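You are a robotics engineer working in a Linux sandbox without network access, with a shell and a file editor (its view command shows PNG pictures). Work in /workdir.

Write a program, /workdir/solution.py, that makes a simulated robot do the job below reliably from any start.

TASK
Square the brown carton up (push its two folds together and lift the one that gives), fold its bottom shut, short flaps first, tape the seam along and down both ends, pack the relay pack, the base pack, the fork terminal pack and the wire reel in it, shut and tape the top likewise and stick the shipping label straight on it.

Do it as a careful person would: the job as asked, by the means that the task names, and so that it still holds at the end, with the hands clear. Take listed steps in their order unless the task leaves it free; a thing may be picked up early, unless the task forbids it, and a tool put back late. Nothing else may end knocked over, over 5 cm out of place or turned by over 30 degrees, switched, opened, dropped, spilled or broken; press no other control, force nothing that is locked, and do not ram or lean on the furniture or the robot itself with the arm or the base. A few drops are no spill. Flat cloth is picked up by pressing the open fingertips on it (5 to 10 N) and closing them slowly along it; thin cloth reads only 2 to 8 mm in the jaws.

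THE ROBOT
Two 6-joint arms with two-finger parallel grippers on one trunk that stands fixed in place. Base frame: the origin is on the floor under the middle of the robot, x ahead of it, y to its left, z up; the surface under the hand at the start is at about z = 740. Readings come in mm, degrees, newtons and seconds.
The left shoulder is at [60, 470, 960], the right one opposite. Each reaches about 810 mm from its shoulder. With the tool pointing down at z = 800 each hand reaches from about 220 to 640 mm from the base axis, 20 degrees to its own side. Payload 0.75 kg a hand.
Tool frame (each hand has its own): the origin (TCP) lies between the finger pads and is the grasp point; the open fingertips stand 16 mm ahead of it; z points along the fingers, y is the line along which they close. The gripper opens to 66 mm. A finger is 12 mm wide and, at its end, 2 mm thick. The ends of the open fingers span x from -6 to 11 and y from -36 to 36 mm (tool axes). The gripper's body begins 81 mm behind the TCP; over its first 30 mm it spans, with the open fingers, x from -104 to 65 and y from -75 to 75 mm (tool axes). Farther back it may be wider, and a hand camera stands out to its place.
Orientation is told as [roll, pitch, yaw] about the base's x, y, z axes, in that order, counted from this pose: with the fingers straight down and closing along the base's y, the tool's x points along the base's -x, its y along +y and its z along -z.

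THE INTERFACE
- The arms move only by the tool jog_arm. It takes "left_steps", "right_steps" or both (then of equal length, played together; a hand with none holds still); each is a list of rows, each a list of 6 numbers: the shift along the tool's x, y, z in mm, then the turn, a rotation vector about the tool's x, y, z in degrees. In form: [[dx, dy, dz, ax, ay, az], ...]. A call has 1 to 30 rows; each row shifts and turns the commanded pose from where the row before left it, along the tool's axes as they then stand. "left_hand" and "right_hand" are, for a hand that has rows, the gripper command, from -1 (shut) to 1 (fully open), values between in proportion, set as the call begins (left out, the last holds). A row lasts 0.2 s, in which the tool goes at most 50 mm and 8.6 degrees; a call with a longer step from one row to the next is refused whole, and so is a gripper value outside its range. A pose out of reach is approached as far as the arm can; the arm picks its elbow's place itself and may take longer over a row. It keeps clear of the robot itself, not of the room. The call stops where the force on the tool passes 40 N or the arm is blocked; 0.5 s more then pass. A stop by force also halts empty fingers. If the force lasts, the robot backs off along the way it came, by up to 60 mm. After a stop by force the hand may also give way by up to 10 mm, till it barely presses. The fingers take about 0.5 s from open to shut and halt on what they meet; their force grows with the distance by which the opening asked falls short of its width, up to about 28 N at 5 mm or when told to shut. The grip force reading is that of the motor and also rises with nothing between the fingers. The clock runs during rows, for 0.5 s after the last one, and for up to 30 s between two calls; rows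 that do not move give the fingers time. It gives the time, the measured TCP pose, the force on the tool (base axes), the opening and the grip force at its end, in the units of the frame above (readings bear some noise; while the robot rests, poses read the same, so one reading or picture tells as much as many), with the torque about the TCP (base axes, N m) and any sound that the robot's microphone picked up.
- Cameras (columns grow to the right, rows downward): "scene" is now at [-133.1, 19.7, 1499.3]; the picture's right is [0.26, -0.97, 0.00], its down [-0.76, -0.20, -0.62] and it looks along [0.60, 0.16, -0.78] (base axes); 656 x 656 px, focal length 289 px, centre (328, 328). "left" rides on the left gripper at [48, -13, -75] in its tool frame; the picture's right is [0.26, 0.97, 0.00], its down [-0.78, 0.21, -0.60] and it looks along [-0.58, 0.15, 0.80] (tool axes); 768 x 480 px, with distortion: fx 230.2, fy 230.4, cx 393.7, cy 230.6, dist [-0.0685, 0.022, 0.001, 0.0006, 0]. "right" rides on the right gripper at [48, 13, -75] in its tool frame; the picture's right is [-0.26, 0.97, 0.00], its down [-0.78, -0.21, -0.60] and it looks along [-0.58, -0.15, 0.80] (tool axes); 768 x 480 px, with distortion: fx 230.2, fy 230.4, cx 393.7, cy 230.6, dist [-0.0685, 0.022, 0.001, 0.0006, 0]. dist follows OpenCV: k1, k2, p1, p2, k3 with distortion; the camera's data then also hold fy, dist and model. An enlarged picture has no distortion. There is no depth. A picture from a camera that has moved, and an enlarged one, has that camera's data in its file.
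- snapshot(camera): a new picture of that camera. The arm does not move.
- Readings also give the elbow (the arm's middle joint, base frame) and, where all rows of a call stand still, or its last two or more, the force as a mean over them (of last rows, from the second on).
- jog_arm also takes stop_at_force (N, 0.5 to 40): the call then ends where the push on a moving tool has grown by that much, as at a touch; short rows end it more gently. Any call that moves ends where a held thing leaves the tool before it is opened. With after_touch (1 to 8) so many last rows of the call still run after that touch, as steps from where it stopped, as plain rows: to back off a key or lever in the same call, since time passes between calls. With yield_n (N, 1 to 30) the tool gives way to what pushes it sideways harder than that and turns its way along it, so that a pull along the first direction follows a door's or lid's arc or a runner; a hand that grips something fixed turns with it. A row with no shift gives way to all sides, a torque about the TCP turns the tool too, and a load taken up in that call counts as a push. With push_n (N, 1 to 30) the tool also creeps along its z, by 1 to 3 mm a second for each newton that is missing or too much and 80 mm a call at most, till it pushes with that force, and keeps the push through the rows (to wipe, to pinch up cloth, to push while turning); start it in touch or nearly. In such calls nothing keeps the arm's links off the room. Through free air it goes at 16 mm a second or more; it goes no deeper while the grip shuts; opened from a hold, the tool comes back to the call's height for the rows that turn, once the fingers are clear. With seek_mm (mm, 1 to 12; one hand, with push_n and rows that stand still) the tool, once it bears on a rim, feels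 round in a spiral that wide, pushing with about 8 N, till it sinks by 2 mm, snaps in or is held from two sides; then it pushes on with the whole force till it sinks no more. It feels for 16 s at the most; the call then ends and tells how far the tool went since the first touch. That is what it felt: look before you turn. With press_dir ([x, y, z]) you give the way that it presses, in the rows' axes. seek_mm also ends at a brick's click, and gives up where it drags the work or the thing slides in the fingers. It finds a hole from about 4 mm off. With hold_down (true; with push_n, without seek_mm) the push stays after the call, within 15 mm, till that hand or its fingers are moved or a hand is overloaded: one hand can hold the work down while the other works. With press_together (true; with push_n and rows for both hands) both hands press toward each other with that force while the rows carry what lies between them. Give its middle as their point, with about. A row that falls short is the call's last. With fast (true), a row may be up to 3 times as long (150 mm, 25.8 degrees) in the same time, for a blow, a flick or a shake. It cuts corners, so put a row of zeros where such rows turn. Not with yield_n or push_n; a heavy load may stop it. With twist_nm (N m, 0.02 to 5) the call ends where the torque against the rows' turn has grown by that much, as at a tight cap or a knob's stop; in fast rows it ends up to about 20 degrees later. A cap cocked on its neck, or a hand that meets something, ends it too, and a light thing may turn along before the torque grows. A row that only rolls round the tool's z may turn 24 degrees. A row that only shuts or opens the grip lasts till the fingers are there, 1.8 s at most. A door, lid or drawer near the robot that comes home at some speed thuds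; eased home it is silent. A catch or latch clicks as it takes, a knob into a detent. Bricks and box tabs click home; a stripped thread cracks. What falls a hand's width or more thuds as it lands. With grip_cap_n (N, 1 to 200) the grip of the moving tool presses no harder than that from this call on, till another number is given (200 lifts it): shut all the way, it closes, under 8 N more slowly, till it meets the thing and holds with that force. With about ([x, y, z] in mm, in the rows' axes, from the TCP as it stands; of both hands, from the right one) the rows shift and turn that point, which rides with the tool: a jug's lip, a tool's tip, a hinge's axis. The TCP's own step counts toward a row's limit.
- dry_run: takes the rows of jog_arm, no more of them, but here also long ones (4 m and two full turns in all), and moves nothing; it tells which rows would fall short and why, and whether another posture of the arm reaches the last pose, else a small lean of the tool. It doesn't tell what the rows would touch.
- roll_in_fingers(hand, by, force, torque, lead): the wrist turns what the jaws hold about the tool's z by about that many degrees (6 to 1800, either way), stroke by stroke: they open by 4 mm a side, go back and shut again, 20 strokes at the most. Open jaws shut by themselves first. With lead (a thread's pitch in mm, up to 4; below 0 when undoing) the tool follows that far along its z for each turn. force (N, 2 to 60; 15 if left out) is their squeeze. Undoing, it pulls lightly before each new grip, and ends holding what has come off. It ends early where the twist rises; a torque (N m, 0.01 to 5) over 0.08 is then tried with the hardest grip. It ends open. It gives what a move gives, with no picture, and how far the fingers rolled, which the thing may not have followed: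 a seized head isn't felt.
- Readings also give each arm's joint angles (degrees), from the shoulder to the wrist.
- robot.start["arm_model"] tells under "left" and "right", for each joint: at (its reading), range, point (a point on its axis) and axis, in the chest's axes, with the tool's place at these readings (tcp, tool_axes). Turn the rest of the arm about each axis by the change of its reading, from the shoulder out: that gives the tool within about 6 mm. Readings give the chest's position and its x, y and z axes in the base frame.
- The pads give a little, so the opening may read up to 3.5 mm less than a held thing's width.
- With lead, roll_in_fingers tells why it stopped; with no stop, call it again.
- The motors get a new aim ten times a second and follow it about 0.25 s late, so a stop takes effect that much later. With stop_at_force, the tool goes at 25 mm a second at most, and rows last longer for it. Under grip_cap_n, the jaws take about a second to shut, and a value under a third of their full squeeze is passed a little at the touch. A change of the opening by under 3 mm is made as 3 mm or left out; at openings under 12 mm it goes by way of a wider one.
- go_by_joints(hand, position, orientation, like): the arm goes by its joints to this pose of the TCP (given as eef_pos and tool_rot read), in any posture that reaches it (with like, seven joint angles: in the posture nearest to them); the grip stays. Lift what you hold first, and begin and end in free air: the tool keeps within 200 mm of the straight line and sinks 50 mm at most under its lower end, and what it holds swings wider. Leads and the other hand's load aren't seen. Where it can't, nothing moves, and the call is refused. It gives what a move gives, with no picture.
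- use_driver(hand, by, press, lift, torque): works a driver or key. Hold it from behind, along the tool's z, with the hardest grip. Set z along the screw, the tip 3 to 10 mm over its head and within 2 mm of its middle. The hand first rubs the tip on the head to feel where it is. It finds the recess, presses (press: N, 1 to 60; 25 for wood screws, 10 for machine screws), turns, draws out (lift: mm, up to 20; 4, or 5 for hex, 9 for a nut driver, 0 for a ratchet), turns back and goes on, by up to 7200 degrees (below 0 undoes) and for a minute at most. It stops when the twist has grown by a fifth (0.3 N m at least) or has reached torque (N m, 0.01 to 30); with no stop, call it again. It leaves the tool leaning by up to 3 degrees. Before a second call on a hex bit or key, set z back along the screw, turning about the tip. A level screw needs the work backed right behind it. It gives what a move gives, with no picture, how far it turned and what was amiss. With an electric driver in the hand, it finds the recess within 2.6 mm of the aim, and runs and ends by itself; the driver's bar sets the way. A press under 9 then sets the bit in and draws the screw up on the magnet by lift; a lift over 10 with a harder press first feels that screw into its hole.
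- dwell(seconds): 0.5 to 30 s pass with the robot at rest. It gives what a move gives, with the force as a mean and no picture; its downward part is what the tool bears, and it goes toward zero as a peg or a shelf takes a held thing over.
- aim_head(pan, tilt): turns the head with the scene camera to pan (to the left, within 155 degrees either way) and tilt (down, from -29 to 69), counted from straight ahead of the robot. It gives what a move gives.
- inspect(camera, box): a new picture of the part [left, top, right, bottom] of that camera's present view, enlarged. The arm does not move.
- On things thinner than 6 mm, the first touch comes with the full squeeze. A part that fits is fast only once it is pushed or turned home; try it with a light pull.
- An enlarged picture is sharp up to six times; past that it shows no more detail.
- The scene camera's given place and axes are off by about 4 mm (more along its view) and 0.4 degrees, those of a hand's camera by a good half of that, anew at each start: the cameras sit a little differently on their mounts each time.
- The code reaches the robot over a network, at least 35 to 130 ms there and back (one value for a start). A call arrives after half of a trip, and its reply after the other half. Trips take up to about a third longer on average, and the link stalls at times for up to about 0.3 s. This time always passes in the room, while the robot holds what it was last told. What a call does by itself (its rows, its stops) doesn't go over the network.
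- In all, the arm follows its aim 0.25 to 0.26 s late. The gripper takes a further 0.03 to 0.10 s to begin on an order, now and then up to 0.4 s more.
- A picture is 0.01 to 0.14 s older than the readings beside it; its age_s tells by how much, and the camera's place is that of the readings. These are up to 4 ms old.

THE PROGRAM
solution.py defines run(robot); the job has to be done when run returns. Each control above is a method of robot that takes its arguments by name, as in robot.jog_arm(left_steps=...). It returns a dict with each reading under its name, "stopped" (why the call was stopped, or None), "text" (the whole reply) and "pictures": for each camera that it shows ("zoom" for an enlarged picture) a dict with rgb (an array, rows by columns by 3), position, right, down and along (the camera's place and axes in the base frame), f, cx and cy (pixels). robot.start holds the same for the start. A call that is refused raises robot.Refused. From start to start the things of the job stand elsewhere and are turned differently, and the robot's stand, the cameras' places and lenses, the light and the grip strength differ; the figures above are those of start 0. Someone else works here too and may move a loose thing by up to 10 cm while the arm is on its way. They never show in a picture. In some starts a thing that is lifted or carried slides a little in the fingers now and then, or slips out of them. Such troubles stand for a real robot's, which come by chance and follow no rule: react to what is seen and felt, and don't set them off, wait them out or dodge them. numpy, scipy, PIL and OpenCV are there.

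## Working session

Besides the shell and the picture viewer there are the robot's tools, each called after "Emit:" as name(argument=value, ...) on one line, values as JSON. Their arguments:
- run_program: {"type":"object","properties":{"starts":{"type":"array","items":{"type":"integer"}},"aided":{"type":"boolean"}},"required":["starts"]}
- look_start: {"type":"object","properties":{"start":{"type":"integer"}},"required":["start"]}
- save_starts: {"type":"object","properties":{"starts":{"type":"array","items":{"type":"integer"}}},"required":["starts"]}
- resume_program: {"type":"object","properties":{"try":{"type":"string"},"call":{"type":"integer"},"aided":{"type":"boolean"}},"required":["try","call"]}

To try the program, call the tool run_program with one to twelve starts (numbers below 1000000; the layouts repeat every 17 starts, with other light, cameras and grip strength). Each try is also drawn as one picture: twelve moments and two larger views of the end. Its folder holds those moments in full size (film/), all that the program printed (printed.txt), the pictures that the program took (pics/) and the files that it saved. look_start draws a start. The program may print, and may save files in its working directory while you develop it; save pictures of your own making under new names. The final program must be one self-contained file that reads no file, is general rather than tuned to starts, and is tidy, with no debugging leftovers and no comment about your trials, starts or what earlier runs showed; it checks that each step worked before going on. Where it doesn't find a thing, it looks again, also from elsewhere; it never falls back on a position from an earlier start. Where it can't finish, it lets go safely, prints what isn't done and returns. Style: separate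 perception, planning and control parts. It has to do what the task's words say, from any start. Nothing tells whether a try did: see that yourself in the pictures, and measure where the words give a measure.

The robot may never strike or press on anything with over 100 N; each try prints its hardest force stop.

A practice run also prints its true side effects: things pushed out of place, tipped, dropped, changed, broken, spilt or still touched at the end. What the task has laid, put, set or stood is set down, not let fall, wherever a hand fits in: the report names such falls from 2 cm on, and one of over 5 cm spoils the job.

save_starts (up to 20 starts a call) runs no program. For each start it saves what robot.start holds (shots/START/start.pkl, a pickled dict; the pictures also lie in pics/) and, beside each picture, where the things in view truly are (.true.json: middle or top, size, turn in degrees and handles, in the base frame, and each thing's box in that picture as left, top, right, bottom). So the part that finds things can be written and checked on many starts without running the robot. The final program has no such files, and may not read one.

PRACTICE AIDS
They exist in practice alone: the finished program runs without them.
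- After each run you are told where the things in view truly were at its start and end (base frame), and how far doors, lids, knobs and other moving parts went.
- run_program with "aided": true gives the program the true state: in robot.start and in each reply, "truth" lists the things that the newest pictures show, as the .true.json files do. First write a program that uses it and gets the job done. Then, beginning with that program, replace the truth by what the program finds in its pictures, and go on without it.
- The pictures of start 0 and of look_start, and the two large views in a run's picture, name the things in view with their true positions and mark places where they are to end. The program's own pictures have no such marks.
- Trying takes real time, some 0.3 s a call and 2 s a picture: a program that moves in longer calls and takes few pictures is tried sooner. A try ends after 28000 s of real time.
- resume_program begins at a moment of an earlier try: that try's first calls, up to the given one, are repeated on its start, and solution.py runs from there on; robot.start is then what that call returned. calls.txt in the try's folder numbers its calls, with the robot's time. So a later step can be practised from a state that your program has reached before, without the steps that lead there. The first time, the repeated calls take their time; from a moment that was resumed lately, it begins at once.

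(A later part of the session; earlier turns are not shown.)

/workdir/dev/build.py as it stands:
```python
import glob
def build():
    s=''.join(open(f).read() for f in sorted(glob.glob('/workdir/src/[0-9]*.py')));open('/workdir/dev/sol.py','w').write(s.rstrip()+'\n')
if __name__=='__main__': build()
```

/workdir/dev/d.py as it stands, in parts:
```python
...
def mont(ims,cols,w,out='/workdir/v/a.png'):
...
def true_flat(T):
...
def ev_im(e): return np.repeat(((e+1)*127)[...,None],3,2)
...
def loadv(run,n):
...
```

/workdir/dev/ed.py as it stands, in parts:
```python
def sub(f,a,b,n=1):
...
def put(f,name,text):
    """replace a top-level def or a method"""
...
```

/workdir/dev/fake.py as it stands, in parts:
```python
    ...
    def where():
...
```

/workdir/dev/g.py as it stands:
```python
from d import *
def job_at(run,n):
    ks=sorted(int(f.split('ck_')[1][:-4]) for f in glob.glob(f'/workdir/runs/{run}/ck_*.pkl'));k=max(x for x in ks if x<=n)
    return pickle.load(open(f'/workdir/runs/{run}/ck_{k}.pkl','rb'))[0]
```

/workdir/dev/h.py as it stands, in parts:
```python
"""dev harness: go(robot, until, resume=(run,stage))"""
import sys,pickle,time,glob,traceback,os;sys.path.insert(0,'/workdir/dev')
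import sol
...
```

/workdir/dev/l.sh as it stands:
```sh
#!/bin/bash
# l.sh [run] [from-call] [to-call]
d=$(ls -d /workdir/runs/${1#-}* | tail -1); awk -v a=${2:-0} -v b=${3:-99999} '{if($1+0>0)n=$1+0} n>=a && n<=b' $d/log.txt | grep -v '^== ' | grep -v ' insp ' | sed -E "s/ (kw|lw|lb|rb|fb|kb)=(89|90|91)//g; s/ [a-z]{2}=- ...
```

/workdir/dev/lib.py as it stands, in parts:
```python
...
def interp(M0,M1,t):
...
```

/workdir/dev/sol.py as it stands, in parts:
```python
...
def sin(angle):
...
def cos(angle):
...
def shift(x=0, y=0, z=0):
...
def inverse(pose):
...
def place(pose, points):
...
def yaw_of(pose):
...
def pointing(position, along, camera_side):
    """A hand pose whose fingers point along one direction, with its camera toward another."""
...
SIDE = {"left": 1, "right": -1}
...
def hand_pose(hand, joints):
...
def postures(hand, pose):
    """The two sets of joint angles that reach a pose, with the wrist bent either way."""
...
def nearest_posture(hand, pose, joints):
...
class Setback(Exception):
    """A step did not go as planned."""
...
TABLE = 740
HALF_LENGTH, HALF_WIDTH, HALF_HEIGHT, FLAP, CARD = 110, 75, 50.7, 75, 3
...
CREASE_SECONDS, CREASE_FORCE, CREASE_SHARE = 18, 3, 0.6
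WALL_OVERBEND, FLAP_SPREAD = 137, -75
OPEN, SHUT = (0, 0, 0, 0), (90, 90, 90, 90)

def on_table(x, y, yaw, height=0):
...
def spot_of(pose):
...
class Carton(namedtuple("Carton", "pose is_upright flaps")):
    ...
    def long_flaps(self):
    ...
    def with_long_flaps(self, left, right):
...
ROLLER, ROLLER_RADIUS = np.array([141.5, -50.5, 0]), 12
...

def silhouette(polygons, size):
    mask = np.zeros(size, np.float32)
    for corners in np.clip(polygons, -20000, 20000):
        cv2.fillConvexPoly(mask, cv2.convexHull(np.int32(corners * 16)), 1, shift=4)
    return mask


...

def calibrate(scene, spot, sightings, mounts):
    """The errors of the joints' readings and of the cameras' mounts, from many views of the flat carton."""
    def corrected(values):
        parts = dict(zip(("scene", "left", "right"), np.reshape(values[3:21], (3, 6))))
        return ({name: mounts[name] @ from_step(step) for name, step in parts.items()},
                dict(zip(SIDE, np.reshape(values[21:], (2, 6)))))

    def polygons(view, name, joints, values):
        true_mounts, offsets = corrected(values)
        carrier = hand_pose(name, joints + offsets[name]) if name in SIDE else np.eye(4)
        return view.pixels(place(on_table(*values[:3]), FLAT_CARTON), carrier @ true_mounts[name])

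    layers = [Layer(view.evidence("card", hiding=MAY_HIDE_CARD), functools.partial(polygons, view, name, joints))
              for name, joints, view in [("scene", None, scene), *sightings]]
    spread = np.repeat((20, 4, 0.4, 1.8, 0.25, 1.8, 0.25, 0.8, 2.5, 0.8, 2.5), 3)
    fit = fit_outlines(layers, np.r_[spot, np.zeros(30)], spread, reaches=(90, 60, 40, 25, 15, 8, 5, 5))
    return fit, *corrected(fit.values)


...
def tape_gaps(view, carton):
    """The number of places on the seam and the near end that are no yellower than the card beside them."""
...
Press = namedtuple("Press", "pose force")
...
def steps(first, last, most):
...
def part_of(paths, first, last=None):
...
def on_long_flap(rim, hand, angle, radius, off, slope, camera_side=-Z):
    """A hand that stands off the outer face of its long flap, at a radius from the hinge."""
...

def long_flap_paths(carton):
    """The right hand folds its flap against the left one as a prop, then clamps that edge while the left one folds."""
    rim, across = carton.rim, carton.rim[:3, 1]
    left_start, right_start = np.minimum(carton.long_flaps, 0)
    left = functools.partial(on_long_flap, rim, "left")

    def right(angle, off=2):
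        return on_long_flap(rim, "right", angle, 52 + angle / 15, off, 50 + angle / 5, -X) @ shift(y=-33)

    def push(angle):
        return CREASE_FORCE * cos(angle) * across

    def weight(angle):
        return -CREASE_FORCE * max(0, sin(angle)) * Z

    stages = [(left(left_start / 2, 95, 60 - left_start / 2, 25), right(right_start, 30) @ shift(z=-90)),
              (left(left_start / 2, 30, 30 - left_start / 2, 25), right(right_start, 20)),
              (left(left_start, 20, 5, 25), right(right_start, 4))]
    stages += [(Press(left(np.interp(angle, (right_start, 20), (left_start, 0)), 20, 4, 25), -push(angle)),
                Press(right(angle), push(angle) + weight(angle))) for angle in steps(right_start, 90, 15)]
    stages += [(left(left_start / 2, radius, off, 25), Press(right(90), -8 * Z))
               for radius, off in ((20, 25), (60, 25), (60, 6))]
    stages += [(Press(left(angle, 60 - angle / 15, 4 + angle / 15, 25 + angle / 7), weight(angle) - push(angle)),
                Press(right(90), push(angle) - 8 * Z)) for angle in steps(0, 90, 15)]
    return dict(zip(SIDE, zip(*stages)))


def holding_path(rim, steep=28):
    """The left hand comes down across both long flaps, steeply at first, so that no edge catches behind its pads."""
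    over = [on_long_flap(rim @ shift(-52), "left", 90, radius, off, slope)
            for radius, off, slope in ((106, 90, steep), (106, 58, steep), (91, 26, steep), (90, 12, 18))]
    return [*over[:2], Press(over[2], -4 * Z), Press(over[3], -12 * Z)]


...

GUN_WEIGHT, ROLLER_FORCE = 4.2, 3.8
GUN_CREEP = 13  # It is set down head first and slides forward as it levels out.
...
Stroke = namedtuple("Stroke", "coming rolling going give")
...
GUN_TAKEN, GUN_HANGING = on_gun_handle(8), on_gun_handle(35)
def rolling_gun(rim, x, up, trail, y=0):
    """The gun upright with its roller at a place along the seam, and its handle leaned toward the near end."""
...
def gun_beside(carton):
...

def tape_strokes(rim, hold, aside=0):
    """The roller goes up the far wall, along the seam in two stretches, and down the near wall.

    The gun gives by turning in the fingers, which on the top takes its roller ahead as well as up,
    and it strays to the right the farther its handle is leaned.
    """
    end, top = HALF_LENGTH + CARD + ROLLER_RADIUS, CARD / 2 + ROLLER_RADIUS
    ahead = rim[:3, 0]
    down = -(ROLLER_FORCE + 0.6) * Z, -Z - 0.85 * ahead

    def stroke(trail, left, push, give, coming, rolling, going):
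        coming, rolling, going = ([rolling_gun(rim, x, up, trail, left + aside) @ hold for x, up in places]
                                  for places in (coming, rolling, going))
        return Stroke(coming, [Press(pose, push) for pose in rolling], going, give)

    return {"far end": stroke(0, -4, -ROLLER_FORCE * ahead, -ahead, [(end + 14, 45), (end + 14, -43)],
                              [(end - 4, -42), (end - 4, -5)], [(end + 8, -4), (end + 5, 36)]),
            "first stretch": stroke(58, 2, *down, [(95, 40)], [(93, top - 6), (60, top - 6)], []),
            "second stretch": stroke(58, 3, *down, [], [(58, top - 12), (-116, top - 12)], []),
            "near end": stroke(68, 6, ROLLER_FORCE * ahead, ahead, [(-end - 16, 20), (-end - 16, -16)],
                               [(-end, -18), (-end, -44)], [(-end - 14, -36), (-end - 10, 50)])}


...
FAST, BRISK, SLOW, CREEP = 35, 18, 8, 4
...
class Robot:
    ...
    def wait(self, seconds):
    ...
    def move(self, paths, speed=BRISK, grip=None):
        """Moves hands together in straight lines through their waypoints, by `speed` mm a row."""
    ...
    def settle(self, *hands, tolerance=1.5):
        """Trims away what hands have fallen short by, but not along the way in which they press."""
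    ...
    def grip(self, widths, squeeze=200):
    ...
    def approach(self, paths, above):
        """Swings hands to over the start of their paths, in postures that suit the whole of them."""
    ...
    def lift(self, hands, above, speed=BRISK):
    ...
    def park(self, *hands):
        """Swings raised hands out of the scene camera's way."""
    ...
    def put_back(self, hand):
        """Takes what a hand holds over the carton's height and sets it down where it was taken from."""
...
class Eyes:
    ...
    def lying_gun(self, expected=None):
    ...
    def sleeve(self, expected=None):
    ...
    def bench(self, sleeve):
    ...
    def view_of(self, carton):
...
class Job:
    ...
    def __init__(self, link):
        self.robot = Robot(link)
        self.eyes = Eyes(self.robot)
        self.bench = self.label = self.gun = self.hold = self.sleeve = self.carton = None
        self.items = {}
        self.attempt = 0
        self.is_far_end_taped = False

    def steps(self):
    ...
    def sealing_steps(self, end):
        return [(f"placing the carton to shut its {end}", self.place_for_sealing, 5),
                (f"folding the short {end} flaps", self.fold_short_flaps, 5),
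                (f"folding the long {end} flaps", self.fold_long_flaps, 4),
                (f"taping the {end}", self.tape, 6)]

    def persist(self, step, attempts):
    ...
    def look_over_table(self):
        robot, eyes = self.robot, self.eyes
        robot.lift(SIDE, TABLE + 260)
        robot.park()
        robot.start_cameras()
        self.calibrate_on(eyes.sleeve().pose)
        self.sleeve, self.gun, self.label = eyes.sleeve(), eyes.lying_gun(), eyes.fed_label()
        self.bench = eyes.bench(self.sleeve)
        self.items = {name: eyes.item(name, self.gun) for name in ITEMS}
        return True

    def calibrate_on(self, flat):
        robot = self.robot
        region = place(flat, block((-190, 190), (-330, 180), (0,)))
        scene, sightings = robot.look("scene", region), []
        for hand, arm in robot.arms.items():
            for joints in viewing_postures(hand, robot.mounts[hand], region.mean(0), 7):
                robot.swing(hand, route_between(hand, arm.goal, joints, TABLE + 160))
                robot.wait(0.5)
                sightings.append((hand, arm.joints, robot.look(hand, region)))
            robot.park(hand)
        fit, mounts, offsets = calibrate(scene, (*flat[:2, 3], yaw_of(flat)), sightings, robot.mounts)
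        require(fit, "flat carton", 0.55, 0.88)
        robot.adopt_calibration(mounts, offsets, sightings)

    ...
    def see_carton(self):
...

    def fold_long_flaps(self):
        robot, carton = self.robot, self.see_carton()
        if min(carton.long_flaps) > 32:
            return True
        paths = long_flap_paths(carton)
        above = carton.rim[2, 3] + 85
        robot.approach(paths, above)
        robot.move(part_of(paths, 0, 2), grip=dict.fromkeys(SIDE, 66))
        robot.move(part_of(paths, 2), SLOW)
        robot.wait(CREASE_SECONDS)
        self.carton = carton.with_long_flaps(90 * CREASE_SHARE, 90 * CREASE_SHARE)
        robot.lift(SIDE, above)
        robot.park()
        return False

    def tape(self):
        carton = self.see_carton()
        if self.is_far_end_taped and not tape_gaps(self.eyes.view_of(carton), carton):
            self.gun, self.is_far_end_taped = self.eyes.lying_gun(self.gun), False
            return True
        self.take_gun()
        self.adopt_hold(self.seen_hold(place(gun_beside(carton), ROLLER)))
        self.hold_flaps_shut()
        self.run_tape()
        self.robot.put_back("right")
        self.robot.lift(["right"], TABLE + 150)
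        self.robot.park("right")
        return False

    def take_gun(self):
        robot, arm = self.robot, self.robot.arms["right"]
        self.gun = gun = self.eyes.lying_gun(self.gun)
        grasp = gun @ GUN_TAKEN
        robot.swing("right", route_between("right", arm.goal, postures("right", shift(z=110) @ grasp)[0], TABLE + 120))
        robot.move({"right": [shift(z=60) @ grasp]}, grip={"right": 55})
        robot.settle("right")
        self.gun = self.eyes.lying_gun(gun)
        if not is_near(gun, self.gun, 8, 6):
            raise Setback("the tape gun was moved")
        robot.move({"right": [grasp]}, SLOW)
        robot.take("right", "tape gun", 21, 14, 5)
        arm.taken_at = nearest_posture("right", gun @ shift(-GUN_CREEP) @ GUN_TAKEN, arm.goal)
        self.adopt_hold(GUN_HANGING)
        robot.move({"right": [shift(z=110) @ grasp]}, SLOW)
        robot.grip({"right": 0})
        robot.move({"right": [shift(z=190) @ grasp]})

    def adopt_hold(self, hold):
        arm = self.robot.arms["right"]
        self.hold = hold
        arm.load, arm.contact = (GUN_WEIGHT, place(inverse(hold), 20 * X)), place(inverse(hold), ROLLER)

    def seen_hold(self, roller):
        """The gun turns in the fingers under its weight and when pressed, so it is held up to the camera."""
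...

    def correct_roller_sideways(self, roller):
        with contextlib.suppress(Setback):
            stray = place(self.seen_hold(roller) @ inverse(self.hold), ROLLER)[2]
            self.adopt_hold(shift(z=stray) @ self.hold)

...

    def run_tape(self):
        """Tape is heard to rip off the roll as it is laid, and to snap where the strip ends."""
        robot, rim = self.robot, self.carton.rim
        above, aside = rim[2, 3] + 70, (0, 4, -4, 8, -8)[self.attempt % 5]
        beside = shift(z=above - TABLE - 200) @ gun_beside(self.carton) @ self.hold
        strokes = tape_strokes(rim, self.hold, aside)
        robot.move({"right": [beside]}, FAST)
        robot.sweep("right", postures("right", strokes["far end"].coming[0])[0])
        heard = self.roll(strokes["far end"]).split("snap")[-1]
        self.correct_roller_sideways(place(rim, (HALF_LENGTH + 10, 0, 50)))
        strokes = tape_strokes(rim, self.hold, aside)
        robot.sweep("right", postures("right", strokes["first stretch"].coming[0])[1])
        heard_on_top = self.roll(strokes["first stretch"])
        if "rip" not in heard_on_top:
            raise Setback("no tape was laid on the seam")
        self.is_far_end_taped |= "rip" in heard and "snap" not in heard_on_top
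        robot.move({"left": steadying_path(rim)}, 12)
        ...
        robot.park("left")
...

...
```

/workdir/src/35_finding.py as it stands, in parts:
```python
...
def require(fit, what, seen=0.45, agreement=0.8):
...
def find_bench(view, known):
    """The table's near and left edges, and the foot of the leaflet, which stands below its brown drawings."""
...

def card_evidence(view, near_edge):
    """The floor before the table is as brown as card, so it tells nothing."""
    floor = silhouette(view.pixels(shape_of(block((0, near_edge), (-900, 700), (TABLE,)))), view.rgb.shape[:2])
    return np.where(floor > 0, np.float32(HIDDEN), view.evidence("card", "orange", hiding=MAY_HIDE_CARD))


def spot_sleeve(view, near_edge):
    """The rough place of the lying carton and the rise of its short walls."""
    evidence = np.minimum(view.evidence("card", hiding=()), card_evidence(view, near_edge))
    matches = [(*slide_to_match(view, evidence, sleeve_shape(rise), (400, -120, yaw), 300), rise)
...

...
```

View /workdir/v/a.png

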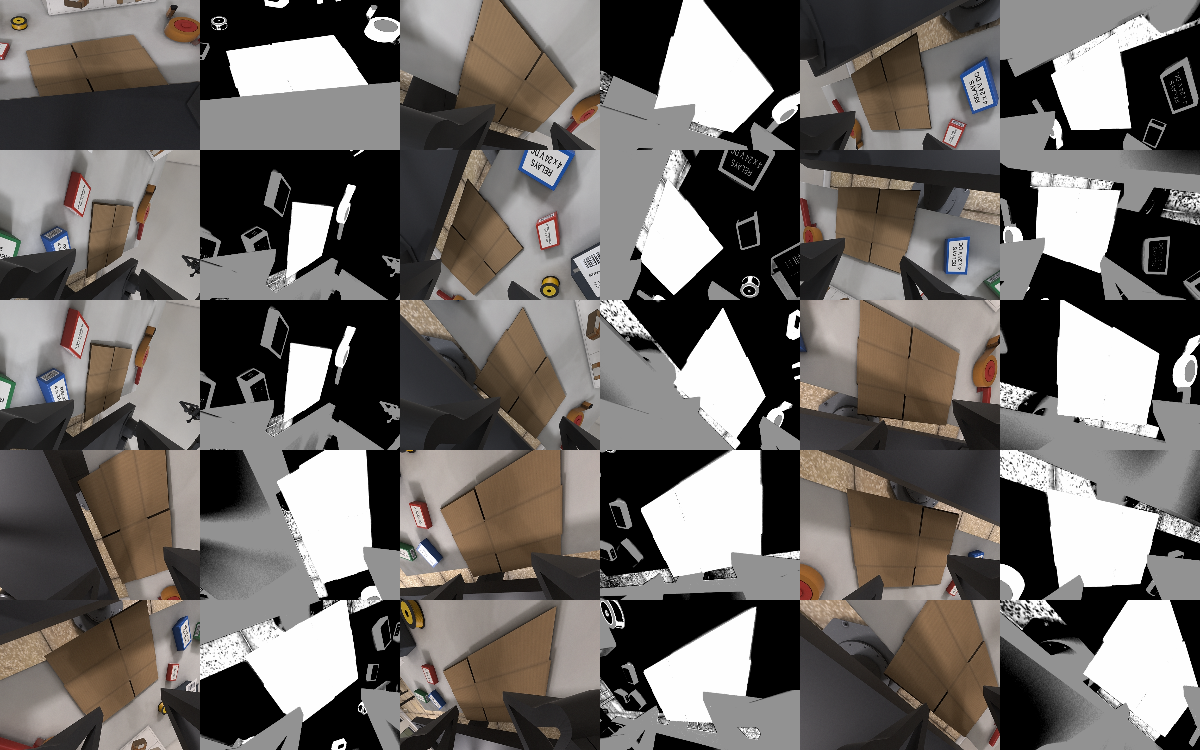

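```bash
cd /workdir; cat > /tmp/e.py <<'E'
import sys;sys.path.insert(0,'/workdir/dev')
from ed import *
s=open('/workdir/src/35_finding.py').read();a=s.index('def card_evidence');b=s.index('def spot_sleeve');open('/workdir/src/35_finding.py','w').write(s[:a]+s[b:])
sub('30','''def silhouette(''','''def card_evidence(view, near_edge):
    """The floor before the table is as brown as card, so it tells nothing."""
    evidence = view.evidence("card", "orange", hiding=MAY_HIDE_CARD)
    rays = view.rays(np.indices(evidence.shape[::-1]).T)
    is_floor = rays @ np.cross(Y, (near_edge, 0, TABLE) - view.camera[:3, 3]) > 0
    return np.where(is_floor, np.float32(HIDDEN), evidence)


def silhouette(''')
put('30','points','''
    def rays(self, pixels):
        slants = (np.asarray(pixels, float) - self.centre) / self.focal
        return np.concatenate([slants, np.ones_like(slants[..., :1])], -1) @ self.camera[:3, :3].T

    def points(self, pixels, height):
        """Where the rays through pixels meet a level plane."""
        rays = self.rays(pixels)
        return self.camera[:3, 3] + rays * (height - self.camera[2, 3]) / rays[..., 2:]
''')
sub('30','def calibrate(scene, spot, sightings, mounts):','def calibrate(scene, spot, sightings, mounts, near_edge):')
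sub('30','Layer(view.evidence("card", hiding=MAY_HIDE_CARD), functools','Layer(card_evidence(view, near_edge + 8), functools')
sub('60','''        self.calibrate_on(eyes.sleeve().pose)
''','''        sleeve = eyes.sleeve()
        self.calibrate_on(sleeve.pose, eyes.bench(sleeve))
''')
sub('60','def calibrate_on(self, flat):','def calibrate_on(self, flat, bench):')
sub('60','''calibrate(scene, (*flat[:2, 3], yaw_of(flat)), sightings, robot.mounts)
        require(fit, "flat carton", 0.55, 0.88)''','''calibrate(scene, spot_of(flat), sightings, robot.mounts, bench.near)
        require(fit, "flat carton", 0.4, 0.88 - 0.05 * self.attempt)''')
E
python3 /tmp/e.py; cd dev; cat > tc.py <<'E'
from g import *
import re,time
for run in sys.argv[1:]:
    ns=[n for n in sorted(int(f[-8:-4]) for f in glob.glob(f'/workdir/runs/{run}/v/*.png'))]
    L=[l for l in open(f'/workdir/runs/{run}/log.txt')];ns=[int(l.split()[0]) for l in L if 'insp calibrate_on' in l][:15]
    val=np.array(list(map(float,re.search(r'\[([^]]*)\]',[l for l in L if 'fit lying' in l][0])[1].split())))
    V=[loadv(run,n) for n in ns];S=[(h,J[h],v) for h,(v,T,J) in zip(['left']*7+['right']*7,V[1:])]
    M={'scene':V[0][0].camera,**{h:inverse(hand_pose(h,q))@v.camera for h,q,v in S}}
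    b=find_bench(loadv(run,ns[0]-2)[0],place(on_table(*val[:3]),FLAT_CARTON));R=[]
    for e in (-8,b.near):
        t=time.time();F,m,o=calibrate(V[0][0],val[:3],S,M,e);R.append((F,m,o))
        if not e+8: continue
        P={h:[place(inverse(on_table(*r[0].values[:3]))@hand_pose(h,postures(h,pointing((400,0,800),-Z,-X))[0]+r[2][h]),np.zeros(3)) for r in R] for h in SIDE}
        print(run,b.near,f'{R[0][0].agreement:.2f} -> {F.seen:.2f} {F.agreement:.2f}',[P[h][1]-P[h][0] for h in SIDE],'err',[r[0].values[:3]-spot_of(true_flat(V[0][1])) for r in R])
E
python3 tc.py 102_start111 102_start105 102_start109 102_start118 102_start123
```

```text
102_start111 224 0.88 -> 0.66 0.98 [array([-0.02,  0.06, -0.15]), array([-0.45,  0.13,  0.42])] err [array([ 0.36, -2.6 ,  0.17]), array([ 0.45, -2.34,  0.13])]
102_start105 266 0.88 -> 0.71 0.96 [array([-0.23,  0.24, -0.07]), array([-0.28,  0.05,  0.4 ])] err [array([0.54, 1.18, 0.08]), array([0.96, 1.13, 0.05])]
102_start109 226 0.88 -> 0.62 0.97 [array([-0.48,  0.11, -0.09]), array([-0.22,  0.09,  0.18])] err [array([1.34, 0.5 , 0.62]), array([1.37, 0.47, 0.48])]
102_start118 218 0.88 -> 0.69 0.97 [array([-0.04,  0.04,  0.1 ]), array([-0.08,  0.07, -0.06])] err [array([0.15, 1.15, 0.32]), array([0.08, 1.08, 0.3 ])]
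102_start123 258 0.93 -> 0.80 0.98 [array([ 0.04, -0.04, -0.02]), array([0.1 , 0.03, 0.12])] err [array([0.86, 1.59, 0.37]), array([0.88, 1.58, 0.39])]
```

```bash
cd /workdir; bash dev/l.sh 102_start110 268 292 | grep -v "checkp\|insp" | cut -c1-210;  bash dev/l.sh 102_start123 295 320 | grep -v "checkp\|insp" | cut -c1-210
```

```text
269 t597 jog_ take_gun:2099  r[ 477 -677   65] o55 
   fit tape gun [ 518.1 -651.9   13.1] 0.69 0.96
271 t600 jog_ take_gun:2104  r[ 476 -677    6] o55 
272 t604 jog_ take_gun:2105  r[ 477 -677    6] o22 
273 t608 jog_ take_gun:2108  r[ 479 -677  117] o35 rol[ 486 -439 -121] q[  3  56 -43] TRUE[ 462 -455 -179] d-0 lean50/30 
274 t609 jog_ take_gun:2109  r[ 479 -677  117] o34 rol[ 486 -439 -121] q[  3  56 -43] TRUE[ 461 -455 -180] d0 lean50/30 
275 t611 jog_ take_gun:2110  r[ 476 -678  157] o22 rol[ 483 -441  -84] q[  2  63 -42] TRUE[ 459 -459 -147] d-1 lean48/31  stopped in row 3 (right hand): the held thing left the tool; the com
SETBACK something slipped from the fingers
276 t612 jog_ back_off:1853  r[ 477 -678  160] o42 
277 t615 jog_ back_off:1853  r[ 475 -679  289] o42 
   fit carton [365.4 -85.2 -21.7  91.5  88.1  38.   88.3  53.2] 0.75 1.00
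   fit tape gun [ 492.  -709.8   28.2] 0.74 0.92
283 t622 jog_ take_gun:2099  r[ 459 -746   66] o55 
284 t623 jog_ take_gun:2100  r[ 459 -746   66] o55 
   fit tape gun [ 491.5 -710.2   28.1] 0.75 0.95
286 t626 jog_ take_gun:2104  r[ 457 -745    4] o55 
287 t630 jog_ take_gun:2105  r[ 458 -746    5] o22 
288 t634 jog_ take_gun:2108  r[ 462 -746  113] o22 rol[ 471 -469 -126] q[  5  62 -68] TRUE[ 463 -466 -131] d1 lean62/17 
289 t636 jog_ take_gun:2109  r[ 461 -746  113] o22 rol[ 470 -468 -127] q[  5  62 -68] TRUE[ 463 -466 -131] d1 lean62/17 
290 t638 jog_ take_gun:2110  r[ 459 -745  193] o22 rol[ 467 -468  -47] q[  4  75 -66] TRUE[ 461 -464  -51] d1 lean62/17 
291 t644 jog_ seen_hold:2120  r[ 299 -287  341] o22 rol[ 104 -254    8] q[34 59 76] TRUE[ 104 -249    4] d0 lean16/20 fb=53 kb=38 kw=92 lb=88 lw=92
292 t647 jog_ seen_hold:2120  r[ 328 -256  382] o22 rol[  -7 -188   23] q[ 43  54 120] TRUE[  -5 -184   21] d0 lean-3/-6 fb=53 kb=38 kw=92 lb=88 lw=92
296 t656 jog_ take_gun:2099  r[ 532 -659   67] o55 
297 t657 jog_ take_gun:2100  r[ 528 -658   63] o55 
298 t658 jog_ take_gun:2100  r[ 530 -659   65] o55 
   fit tape gun [ 577.2 -643.9   -1.1] 0.72 0.88
300 t661 jog_ take_gun:2104  r[ 530 -658    5] o55 
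301 t665 jog_ take_gun:2105  r[ 531 -658    6] o22 
302 t668 jog_ take_gun:2108  r[ 536 -661   96] o6 rol[ 548 -475 -139] q[  4  55 -26] TRUE[ 549 -489 -153] d-1 lean87/2  stopped in row 11 (right hand): the held thing left the tool; the comm
SETBACK something slipped from the fingers
303 t670 jog_ back_off:1853  r[ 537 -661   99] o26 
304 t673 jog_ back_off:1853  r[ 531 -662  291] o26 
   fit carton [365.9 -61.3 -21.   87.9  87.9  45.7  85.8  53.4] 0.88 1.00
   fit tape gun [ 560.8 -662.8   -3.3] 0.82 0.88
310 t680 jog_ take_gun:2099  r[ 513 -675   66] o55 
   fit tape gun [ 560.7 -662.8   -3.3] 0.70 0.87
312 t684 jog_ take_gun:2104  r[ 514 -676    6] o55 
313 t688 jog_ take_gun:2105  r[ 515 -675    6] o22 
314 t692 jog_ take_gun:2108  r[ 514 -675  113] o22 rol[ 531 -502 -126] q[  4  58 -26] TRUE[ 531 -496 -135] d-0 lean61/28 
315 t693 jog_ take_gun:2109  r[ 514 -676  114] o22 rol[ 532 -503 -126] q[  4  58 -26] TRUE[ 531 -496 -135] d-0 lean61/28 
316 t695 jog_ take_gun:2110  r[ 514 -676  193] o22 rol[ 532 -502  -47] q[  4  71 -25] TRUE[ 530 -497  -57] d-0 lean60/28 
317 t702 jog_ seen_hold:2120  r[ 330 -231  382] o22 rol[  -5 -191   23] q[ 45  52 117] TRUE[  -1 -179   21] d1 lean-3/-2 fb=53 kb=46 lb=88
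318 t703 jog_ seen_hold:2120  r[ 330 -230  384] o22 rol[ -10 -187   25] q[ 45  52 118] TRUE[  -5 -175   24] d1 lean-4/-3 fb=53 kb=46 lb=88
   fit tape gun in the hand [ 6.9  1.5 -4.6  1.1  2.5  1.1] 0.75 0.89
```

```bash
cd /workdir; python3 dev/hq.py 102 | grep -E "^(110|123)" | sed 's/ [lr][bw]=[0-9]*//g;s/ kw=[0-9]*//g' | cut -c1-170; python3 dev/tp.py 102 | sed 's/ -\?[0-9]*°//g' | cut -c1-175
```

```text
110 297 [365 -85 -21  91  88  38  88  53]  x-52 r106 z237 fb=53 kb=38 | x-57 r95 z196 fb=76 kb=82 kt=19 | [ 6. 26. -2.] [83.3 76.4]
110 299 [371 -59 -23  91  90  83  90  76]  x0 r76 z-24  | x-46 r132 z266 fb=53 kb=44 | [ -5. -15.  -0.] [43.6 53.6]
110 302 [366 -74 -23  91  90  43  90  53]  x-51 r103 z234 fb=53 kb=44 | x-57 r94 z197 fb=76 kb=81 | [ 4. 21. -2.] [81.1 76.7]
110 304 [371 -53 -25  91  90  81  90  76]  x0 r76 z-26  | x-45 r128 z265 fb=53 kb=46 | [ -4. -13.  -1.] [46.5 53.6]
110 307 [367 -66 -26  90  90  46  90  53]  x-53 r107 z235 fb=53 kb=46 | x-56 r95 z199 fb=77 kb=81 | [ 2. 11. -1.] [75.5 73.7]
104 127,-43 y-2/1 d5 r | 134,35 y-1/10 d2 r | 93,15 y5/4 d4 r | 66,14 y1/3 d5 r | 65,14 y3/2 d6 | -102,15 y1/0 d8 rrrrr | -122,-16 y4/-4 d0 r | -137,47 y8/-1 d1 r
104 128,-43 y-1/8 d6 r | 142,30 y-4/12 d4 r | 94,15 y3/8 d4 r | 65,14 y1/7 d6 r | 64,15 y5/9 d6 | -104,15 y2/6 d7 rrrrr | -124,-7 y6/1 d2 r | -138,47 y6/-3 d-0 r
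105 129,-45 y-9/-2 d3 r | 142,36 y-5/1 d3 r | 98,16 y-2/2 d4 r | 67,16 y-2/2 d4 r | 66,15 y0/3 d4 | -105,14 y-3/0 d4 rrrrr | -111,-7 y-1/-1 d3 r | -129,57 y1/0 d3 r
105 126,-44 y-2/5 d4 r | 137,32 y-3/8 d3 r | 93,16 y3/9 d4 r | 67,16 y0/7 d5 r | 66,15 y2/8 d5 | -110,14 y3/7 d6 rrrrr | -124,-11 y2/-3 d1 r | -139,47 y6/-1 d0 r
107 127,-34 y-1/1 d6 r | 131,44 y-3/0 d1 r | 87,16 y6/9 d1 r | 58,15 y3/7 d2 r | 58,17 y4/8 d3 | -138,-17 y-3/0 d-2 rrrrr | -124,-12 y4/6 d-2 r | -143,49 y4/6 d-2 r
107 130,-35 y-3/-3 d5 r | 133,37 y-3/1 d1 r | 88,15 y4/6 d1 r | 60,16 y2/4 d3 r | 58,15 y3/5 d3 | -138,-17 y-3/0 d-2 rrrrr | -123,-18 y0/4 d-1 r | -139,45 y4/4 d-1
109 129,-40 y-4/-3 d5 r | 134,38 y-3/3 d1 r | 90,14 y4/-3 d3 r | 62,14 y1/-5 d5 r | 64,15 y4/-4 d6 | -140,-27 y-6/-13 d-2 rrrrr | -122,-20 y2/-5 d-2 r | -144,39 y5/-4 d-3 r
109 128,-38 y-3/-4 d5 r | 135,36 y-4/0 d2 rr | 91,16 y5/0 d3 r | 63,15 y2/-3 d4 r | 63,15 y5/-1 d4 | -134,-20 y-2/-8 d-1 rrrrr | -125,-24 y2/-4 d-1 r | -143,40 y5/-2 d0
110 127,-45 y-3/0 d5 | 149,30 y-5/13 d4 rr | 103,15 y-1/-4 d5 r | 74,15 y-2/-6 d6 rr | 73,15 y1/-5 d6 | -97,15 y-4/-16 d8 rs | -127,-11 y-3/-19 d-0 | -158,49 y2/-19 d-1 r
110 128,-45 y6/12 d7 | 141,33 y3/21 d3 rr | 101,16 y11/8 d4 r | 74,16 y10/9 d6 r | 73,16 y13/9 d6 | -100,16 y9/2 d8 rrrrr | -126,-11 y12/-6 d-0 r | -155,49 y16/-6 d-0
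110 126,-45 y-8/-4 d7 | 141,32 y-10/4 d4 rr | 98,16 y-3/-7 d4 r | 72,16 y-8/-11 d7 r | 71,15 y-4/-9 d7 | -101,14 y-8/-17 d8 s | -126,-8 y-6/-20 d0 | -143,50 y-3/-20 d-1
110 127,-41 y2/2 d6 | 143,36 y-2/9 d3 rr | 99,15 y5/-2 d4 r | 72,15 y0/-2 d5 r | 74,15 y1/-4 d6 | -101,15 y1/-2 d7 rrrrr | -125,-10 y5/-7 d-0 r | -132,49 y6/-7 d-1 r
112 125,-48 y5/8 d7 | 144,30 y1/16 d4 rr | 99,16 y8/5 d6 r | 72,14 y5/1 d7 r | 71,14 y6/1 d8 | -101,15 y6/1 d9 rrrrr | -126,-18 y9/-6 d1 r | -134,44 y10/-3 d1 r
112 128,-49 y-3/1 d8 | 143,24 y-4/15 d5 rr | 101,14 y3/-1 d6 r | 73,15 y2/0 d8 r | 72,15 y4/2 d8 | -99,15 y2/-4 d10 rrrrr | -124,-8 y8/-7 d3 r | -131,44 y7/-15 d1 r
115 126,-46 y-4/2 d3 r | 131,33 y-3/4 d1 r | 94,14 y8/7 d1 r | 71,16 y3/2 d2 r | 69,15 y4/2 d4 | -99,15 y1/-1 d4 rrrrr | -124,-20 y4/-1 d-2 r | -136,41 y6/-2 d-2 r
115 127,-45 y-6/1 d5 r | 130,28 y-4/5 d2 r | 98,15 y5/7 d3 r | 71,16 y-1/1 d3 r | 70,15 y5/4 d4 | -100,15 y4/1 d5 rrrrr | -125,-14 y6/0 d-0 r | -131,50 y8/1 d-0 r
117 128,-42 y-2/-2 d5 r | 138,36 y-5/2 d2 r | 93,14 y3/0 d3 r | 67,15 y0/-2 d5 r | 66,14 y3/-1 d5 | -103,13 y1/0 d7 rrrrr | -122,-12 y2/-4 d0 r | -132,51 y7/1 d-0 r
117 129,-39 y-2/-1 d6 r | 134,34 y-2/7 d2 r | 95,15 y2/-1 d3 r | 70,15 y0/-3 d5 r | 68,15 y1/-2 d6 | -103,15 y2/0 d7 rrrrr | -124,-20 y2/-5 d0 r | -137,44 y6/-2 d1
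118 127,-44 y-1/4 d6 | 137,35 y-3/1 d2 rr | 97,14 y6/8 d3 r | 69,14 y2/5 d6 r | 70,14 y5/7 d6 | -100,15 y3/6 d8 rrrrr | -123,-15 y5/9 d1 r | -132,49 y8/15 d1 r
118 126,-41 y0/3 d6 | 138,32 y-1/14 d3 rr | 96,14 y3/0 d4 r | 73,16 y-2/-4 d7 r | 72,15 y0/-4 d7 | -101,16 y-1/-8 d11 rrrrr | -126,-17 y5/-12 d1 r | -135,44 y7/-9 d1
123 131,-34 y5/3 d4 r | 132,38 y5/4 d-1 r | 103,14 y8/6 d9 r | 104,13 y2/-3 d9 | 47,-39 y0/17 d2 | 26,-11 y6/28 d9 r
123 124,-34 y-12/-9 d5 r | 132,46 y-14/-9 d2 r | 87,15 y-4/-5 d3 r | 58,16 y-6/-7 d4 r | 56,13 y-5/-7 d4 | -140,-28 y-10/-19 d-2 rs | -122,-18 y-3/-11 d-2 | -139,46 y-1/-7 d-2
123 122,-38 y-2/1 d3 r | 139,38 y8/14 d2 r | 92,15 y5/2 d2 r | 63,15 y4/0 d2 r | 56,14 y6/3 d3 | -131,-17 y-1/-6 d0 rrrr | -118,-10 y4/0 d1 r | -135,54 y6/1 d0 rTraceback (most recent call last):
  File "/workdir/dev/hq.py", line 7, in <module>
    a,b=g(pre),g(L[i+1]);o=''
               ~^^^^^^^^
  File "/workdir/dev/hq.py", line 6, in <lambda>
    pre=[x for x in L[:i] if 'fit carton' in x][-1];g=lambda x:np.array(list(map(float,re.search(r'\[([^]]*)\]',x)[1].split())))
                                                                                       ~~~~~~~~~~~~~~~~~~~~~~~~~~~^^^
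TypeError: 'NoneType' object is not subscriptable
```

```bash
cd /workdir
for r in 110 123 112 104; do grep -E "fold_long_flaps" runs/102_start$r/log.txt | grep -E "jog|dwel" | head -8 | tail -7 | head -6| sed 's/t[0-9]* jog_//;s/fold_long_flaps//;s/ o66//g;s/ [lk]w=[0-9]*//g' | cut -c1-150; echo; done
```

```text
256  :2072  l[417  27 206] r[ 326 -189  206] C[ 342 -147  866] y-23 t90 fb=-1 kb=-1 kt=1 lb=88 rb=88
257  :2073  l[410  10 235] r[ 357 -123  164] C[ 346 -147  866] y-23 t90 fb=90 kb=1 lb=90 rb=90
258  :2073  l[403 -42 196] o65 r[ 356 -123  163] C[ 342 -154  866] y-22 t90 fb=90 ft=6 kb=66 lb=90 rb=90
259 t582 dwel :2074  C[ 342 -154  866] y-22 t90 fb=90 ft=6 kb=66 lb=90 rb=90
260  :2076  l[385 -51 272] r[ 355 -120  272] C[ 337 -160  866] y-22 t90 fb=53 kb=38 lb=88 rb=88

283  :2072  l[409  47 207] r[ 324 -169  206] C[ 340 -127  866] y-22 t90 fb=-1 ft=1 kb=-1 lb=87 rb=89
284  :2073  l[402  30 235] r[ 353 -103  164] C[ 343 -126  866] y-22 t90 fb=90 kb=1 lb=90 rb=90
285  :2073  l[389 -28 193] r[ 352 -103  163] C[ 341 -132  866] y-22 t90 fb=90 ft=6 kb=78 kt=-1 lb=90 rb=90
286 t641 dwel :2074  C[ 340 -132  866] y-22 t90 fb=90 ft=6 kb=78 kt=-1 lb=90 rb=90
287  :2076  l[380 -31 269] r[ 353 -100  274] C[ 338 -135  866] y-22 t90 fb=53 ft=2 kb=46 lb=88 rb=89

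216  :2073  l[413  28 235] r[ 361 -102  168] C[ 360 -119  866] y-22 t90 fb=90 ft=-2 kb=1 lb=90 rb=90
217  :2073  l[387 -33 189] r[ 361 -103  168] C[ 360 -119  866] y-22 t90 fb=90 ft=-2 kb=86 kt=6 lb=90 rb=90
218 t491 dwel :2074  C[ 360 -120  866] y-22 t90 fb=90 ft=-1 kb=86 kt=5 lb=90 rb=90
219  :2076  l[388 -33 270] r[ 358 -102  274] C[ 357 -125  866] y-22 t90 fb=53 ft=1 kb=50 kt=1 lb=88 rb=88
439  :2072  l[418  74 112] r[ 319 -193   99] C[ 349 -123  792] y160 t90 fb=90 ft=-43 kb=90 kt=-41 lt=84 rt=87
440  :2073  l[408  48 119] r[ 355 -104   94] C[ 349 -127  792] y160 t90 fb=90 ft=90 kt=-33 lb=90 lt=90 rt=90

232  :2073  l[399  28 236] r[ 352 -100  166] C[ 341 -114  866] y-21 t90 fb=90 kb=1 lb=90 rb=90
233  :2073  l[378 -28 189] r[353 -99 166] C[ 340 -116  866] y-20 t90 fb=90 kb=87 kt=3 lb=90 rb=90
234 t520 dwel :2074  C[ 340 -117  866] y-20 t90 fb=90 ft=1 kb=87 kt=3 lb=90 rb=90
235  :2076  l[379 -27 270] r[351 -98 272] C[ 338 -119  866] y-21 t90 fb=53 ft=2 kb=51 lb=88 rb=88
433  :2072  l[417  60 114] r[ 314 -205  101] C[ 338 -133  792] y159 t90 fb=90 ft=-42 kb=90 kt=-42 lt=84 rb=90 rt=90
434  :2073  l[406  34 118] r[ 349 -117   92] C[ 336 -137  792] y160 t90 fb=90 ft=90 kt=-33 lt=90 rb=90 rt=90
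```

```bash
cd /workdir; cat > /tmp/e.py <<'E'
import sys;sys.path.insert(0,'/workdir/dev')
from ed import *
put('44','long_flap_paths','''
def long_flap_paths(carton):
    """The right hand folds its flap against the left one as a prop, then clamps that edge while the left one folds."""
    rim, across = carton.rim, carton.rim[:3, 1]
    is_creased = carton.long_flaps[0] > 30
    left_start, right_start = np.minimum(carton.long_flaps, (0, 35))
    prop = -10 if is_creased else 20
    left = functools.partial(on_long_flap, rim, "left")

    def right(angle, off=2):
        return on_long_flap(rim, "right", angle, 52 + angle / 15, off, 50 + angle / 5, -X) @ shift(y=-33)

    def push(angle):
        return CREASE_FORCE * cos(angle) * across

    def weight(angle):
        return -CREASE_FORCE * max(0, sin(angle)) * Z

    stages = [(left(left_start / 2, 95, 60 - left_start / 2, 25), right(right_start, 30) @ shift(z=-90)),
              (left(left_start / 2, prop + 10, 30 - left_start / 2, 25), right(right_start, 20)),
              (left(left_start, prop, 5, 25), right(right_start, 4))]
    stages += [(Press(left(min(0, left_start + 0.7 * (angle - right_start)), prop, 4, 25), -push(angle)),
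                Press(right(angle), push(angle) + weight(angle))) for angle in steps(right_start, 90, 15)]
    clamp = Press(right(90), -8 * Z)
    stages += [(left(left_start / 2, radius, 25, 25), clamp) for radius in (prop, 62)]
    if not is_creased:
        stages += [(left(left_start / 2, 62, 6, 25), clamp)]
        stages += [(Press(left(angle, 62 + angle / 10, 4 + angle / 12, 25 + angle / 9), weight(angle) - push(0.8 * angle)),
                    Press(right(90), push(0.8 * angle) - 8 * Z)) for angle in steps(0, 88, 15)]
    return {hand: list(path) for hand, path in zip(SIDE, zip(*stages))}
''')
put('44','holding_path','''
def holding_path(rim):
    """The left hand follows its creased flap's edge down with its pads, and ends across the seam on both flaps."""
    def on_edge(angle, up):
        return on_long_flap(rim @ shift(-52), "left", 90, FLAP * sin(angle) + angle / 6, FLAP * cos(angle) + up,
                            27 - angle / 10)

    return [shift(*rim[:3, 0] * 30) @ on_edge(32, 22), on_edge(35, 16),
            *(Press(on_edge(angle, 10), -np.interp(angle, (40, 60, 80), (0, 2, 4)) * Z) for angle in range(40, 81, 10)),
            Press(on_edge(90, 12), -12 * Z)]
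''')
put('60','fold_long_flaps','''
    def fold_long_flaps(self):
        """The flaps would spring up again, so the left hand stays on them."""
        robot, carton = self.robot, self.see_carton()
        above = carton.rim[2, 3] + 85
        if min(carton.long_flaps) < 80:
            paths = long_flap_paths(carton)
            robot.approach({**paths, "left": paths["left"] + holding_path(carton.rim)}, above)
            robot.move(part_of(paths, 0, 2), grip=dict.fromkeys(SIDE, 66))
            robot.move(part_of(paths, 2), SLOW)
            self.carton = carton.with_long_flaps(CREASED, CREASED)
            robot.wait(CREASE_SECONDS)
            robot.move({"left": holding_path(carton.rim)[:1], "right": [Press(paths["right"][-1].pose, -8 * Z)]}, 12)
            carton = self.eyes.carton(carton._replace(flaps=(90, CREASED, 90, 90)))
        else:
            robot.approach({"left": holding_path(carton.rim)}, above)
        holding = holding_path(carton.rim)
        robot.move({"left": holding[:2]}, grip={"left": 50})
        robot.settle("left")
        robot.move({"left": holding[2:]}, SLOW)
        robot.lift(["right"], above)
        robot.park("right")
        carton = self.eyes.carton(carton._replace(flaps=SHUT))
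        if min(carton.long_flaps) < 80:
            raise Setback("the long flaps are not held down")
        self.carton = carton
        return True
''')
sub('20','OPEN, SHUT =','CREASED = 90 * CREASE_SHARE\nOPEN, SHUT =')
put('60','tape','''
    def tape(self):
        robot, aside = self.robot, (0, 0, 5, -5, 9, -9)[self.attempt % 6]
        if not robot.arms["left"].force.any():
            carton = self.see_carton()
            if self.is_far_end_taped and not tape_gaps(self.eyes.view_of(carton), carton):
                self.gun, self.is_far_end_taped = self.eyes.lying_gun(self.gun), False
                return True
            self.persist(self.fold_long_flaps, 3)
        self.take_gun()
        self.adopt_hold(self.seen_hold(place(gun_beside(self.carton), ROLLER)))
        self.run_tape(aside)
        robot.put_back("right")
        robot.lift(["right"], TABLE + 150)
        robot.park("right")
        return False
''')
sub('60','self.tape, 6)','self.tape, 8)')
sub('60','''        arm.taken_at = nearest_posture("right", gun @ shift(-GUN_CREEP) @ GUN_TAKEN, arm.goal)
        self.adopt_hold(GUN_HANGING)
        robot.move({"right": [shift(z=110) @ grasp]}, SLOW)
        robot.grip({"right": 0})
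        robot.move({"right": [shift(z=190) @ grasp]})
''','''        self.adopt_hold(GUN_HANGING)
        robot.move({"right": [shift(z=110) @ grasp]}, SLOW)
        robot.grip({"right": 0})
        if abs(arm.opening - GUN_WIDTH) > 5:
            raise Setback("the tape gun has turned in the fingers")
        robot.move({"right": [shift(z=190) @ grasp]})
        self.gun = self.gun_home
        arm.taken_at = nearest_posture("right", self.gun @ shift(-GUN_CREEP) @ GUN_TAKEN, arm.taken_at)
''')
sub('60','"tape gun", 21, 14, 5)','"tape gun", GUN_WIDTH, 14, 5)')
sub('46','GUN_WEIGHT, ROLLER_FORCE = 4.2, 3.8','GUN_WIDTH, GUN_WEIGHT, ROLLER_FORCE = 21, 4.2, 3.8')
sub('60','self.bench = self.label = self.gun = self.hold','self.bench = self.label = self.gun = self.gun_home = self.hold')
sub('60','        self.bench = eyes.bench(self.sleeve)','        self.bench, self.gun_home = eyes.bench(self.sleeve), self.gun')
put('60','correct_roller_sideways','''
    def roller_stray(self, roller):
        """How far to the left of its place in the hold the roller has swung."""
        with contextlib.suppress(Setback):
            return place(self.seen_hold(roller) @ inverse(self.hold), ROLLER)[2] * -1
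        return 0
''')
sub('60','return place(self.seen_hold(roller) @ inverse(self.hold), ROLLER)[2] * -1','return place(self.hold @ inverse(self.seen_hold(roller)), ROLLER)[2]')
put('60','hold_flaps_shut','XXX');sub('60','XXX\n\n','')
sub('60','def run_tape(self):','def run_tape(self, aside):')
sub('60','above, aside = rim[2, 3] + 70, (0, 4, -4, 8, -8)[self.attempt % 5]','above = rim[2, 3] + 70')
sub('60','''        self.correct_roller_sideways(place(rim, (HALF_LENGTH + 10, 0, 50)))
        strokes = tape_strokes(rim, self.hold, aside)''','''        strokes = tape_strokes(rim, self.hold, aside, self.roller_stray(place(rim, (HALF_LENGTH + 10, 0, 50))))''')
put('46','tape_strokes','''
def tape_strokes(rim, hold, aside=0, stray=0):
    """The roller goes up the far wall, along the seam in two stretches, and down the near wall.

    The gun gives by turning in the fingers, which on the top takes its roller ahead as well as up.
    The push on the far wall makes the roller stray to the left, and it swings back on its way to the near wall.
    """
    end, top, ahead = HALF_LENGTH + CARD + ROLLER_RADIUS, CARD / 2 + ROLLER_RADIUS, rim[:3, 0]
    on_top = 58, -(ROLLER_FORCE + 0.6) * Z, -Z - 0.85 * ahead

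    def hand(x, up, trail):
        left = np.interp(x, (-end, -HALF_LENGTH, 58, 95, end - 4), (2.5 - 0.1 * stray, 1.5 - 0.55 * stray,
                                                                   0.5 - 0.8 * stray, -1 - 0.8 * stray, -4))
        return rolling_gun(rim, x, up, trail, left + aside) @ hold

    def stroke(trail, push, give, *parts):
        coming, rolling, going = ([hand(x, up, trail) for x, up in part] for part in parts)
        return Stroke(coming, [Press(pose, push) for pose in rolling], going, give)

    return {"far end": stroke(0, -ROLLER_FORCE * ahead, -ahead, [(end + 14, 45), (end + 14, -44)],
                              [(end - 4, -43), (end - 4, -5)], [(end + 8, -4), (end + 5, 36)]),
            "first stretch": stroke(*on_top, [(98, 40)], [(96, top - 6), (60, top - 6)], []),
            "second stretch": stroke(*on_top, [], [(58, top - 12), (-HALF_LENGTH, top - 12)], []),
            "near end": stroke(68, ROLLER_FORCE * ahead, ahead, [(-end - 16, 20), (-end - 16, -16)],
                               [(-end, -18), (-end, -44)], [(-end - 14, -36), (-end - 10, 50)])}
''')
E
python3 /tmp/e.py; cd dev; cat > t1.py <<'E'
from d import *
G=rolling_gun(np.eye(4),0,0,0);print('gun z axis',G[:3,2])
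ims=[]
for run,n in (('102_start105',369),('102_start105',393),('102_start112',237)):
    v,T,J=loadv(run,n);ims+=[v.rgb,ev_im(v.evidence('red','orange'))]
mont(ims,6,220)
E
python3 t1.py; cd ..; grep -h "gun in the hand \[" runs/102_start105/log.txt runs/102_start112/log.txt
```

```text
gun z axis [ 0. -1.  0.]
   fit tape gun in the hand [ 1.   2.6  4.9 -5.1  3.9  6.1] 0.48 0.69
   fit tape gun in the hand [ 1.1  2.5  4.5 -5.4  4.3  6.2] 0.48 0.68
   fit tape gun in the hand [ 0.6  1.7  8.2 -1.5 -3.4  0.4] 0.72 0.91
   fit tape gun in the hand [ 5.4  1.3 -1.  -0.2  0.   0.9] 0.67 0.92
   fit tape gun in the hand [ 1.8  1.8  4.6 -2.  -0.5  2.4] 0.56 0.88
   fit tape gun in the hand [ 7.5  0.1 -1.2  0.9  1.   0.3] 0.65 0.88
   fit tape gun in the hand [-1.   2.8  0.5 -5.   1.9  5.3] 0.52 0.75
   fit tape gun in the hand [ 1.   1.6 -0.1 -0.3 -0.4  1.1] 0.56 0.90
   fit tape gun in the hand [ 9.5 -0.1  2.2  3.3  4.3  0.4] 0.58 0.83
   fit tape gun in the hand [ 1.2  1.8 -0.9  0.5  0.2  0.7] 0.59 0.91
   fit tape gun in the hand [13.6 -2.2  1.7  4.5  5.2 -2.8] 0.61 0.80
```

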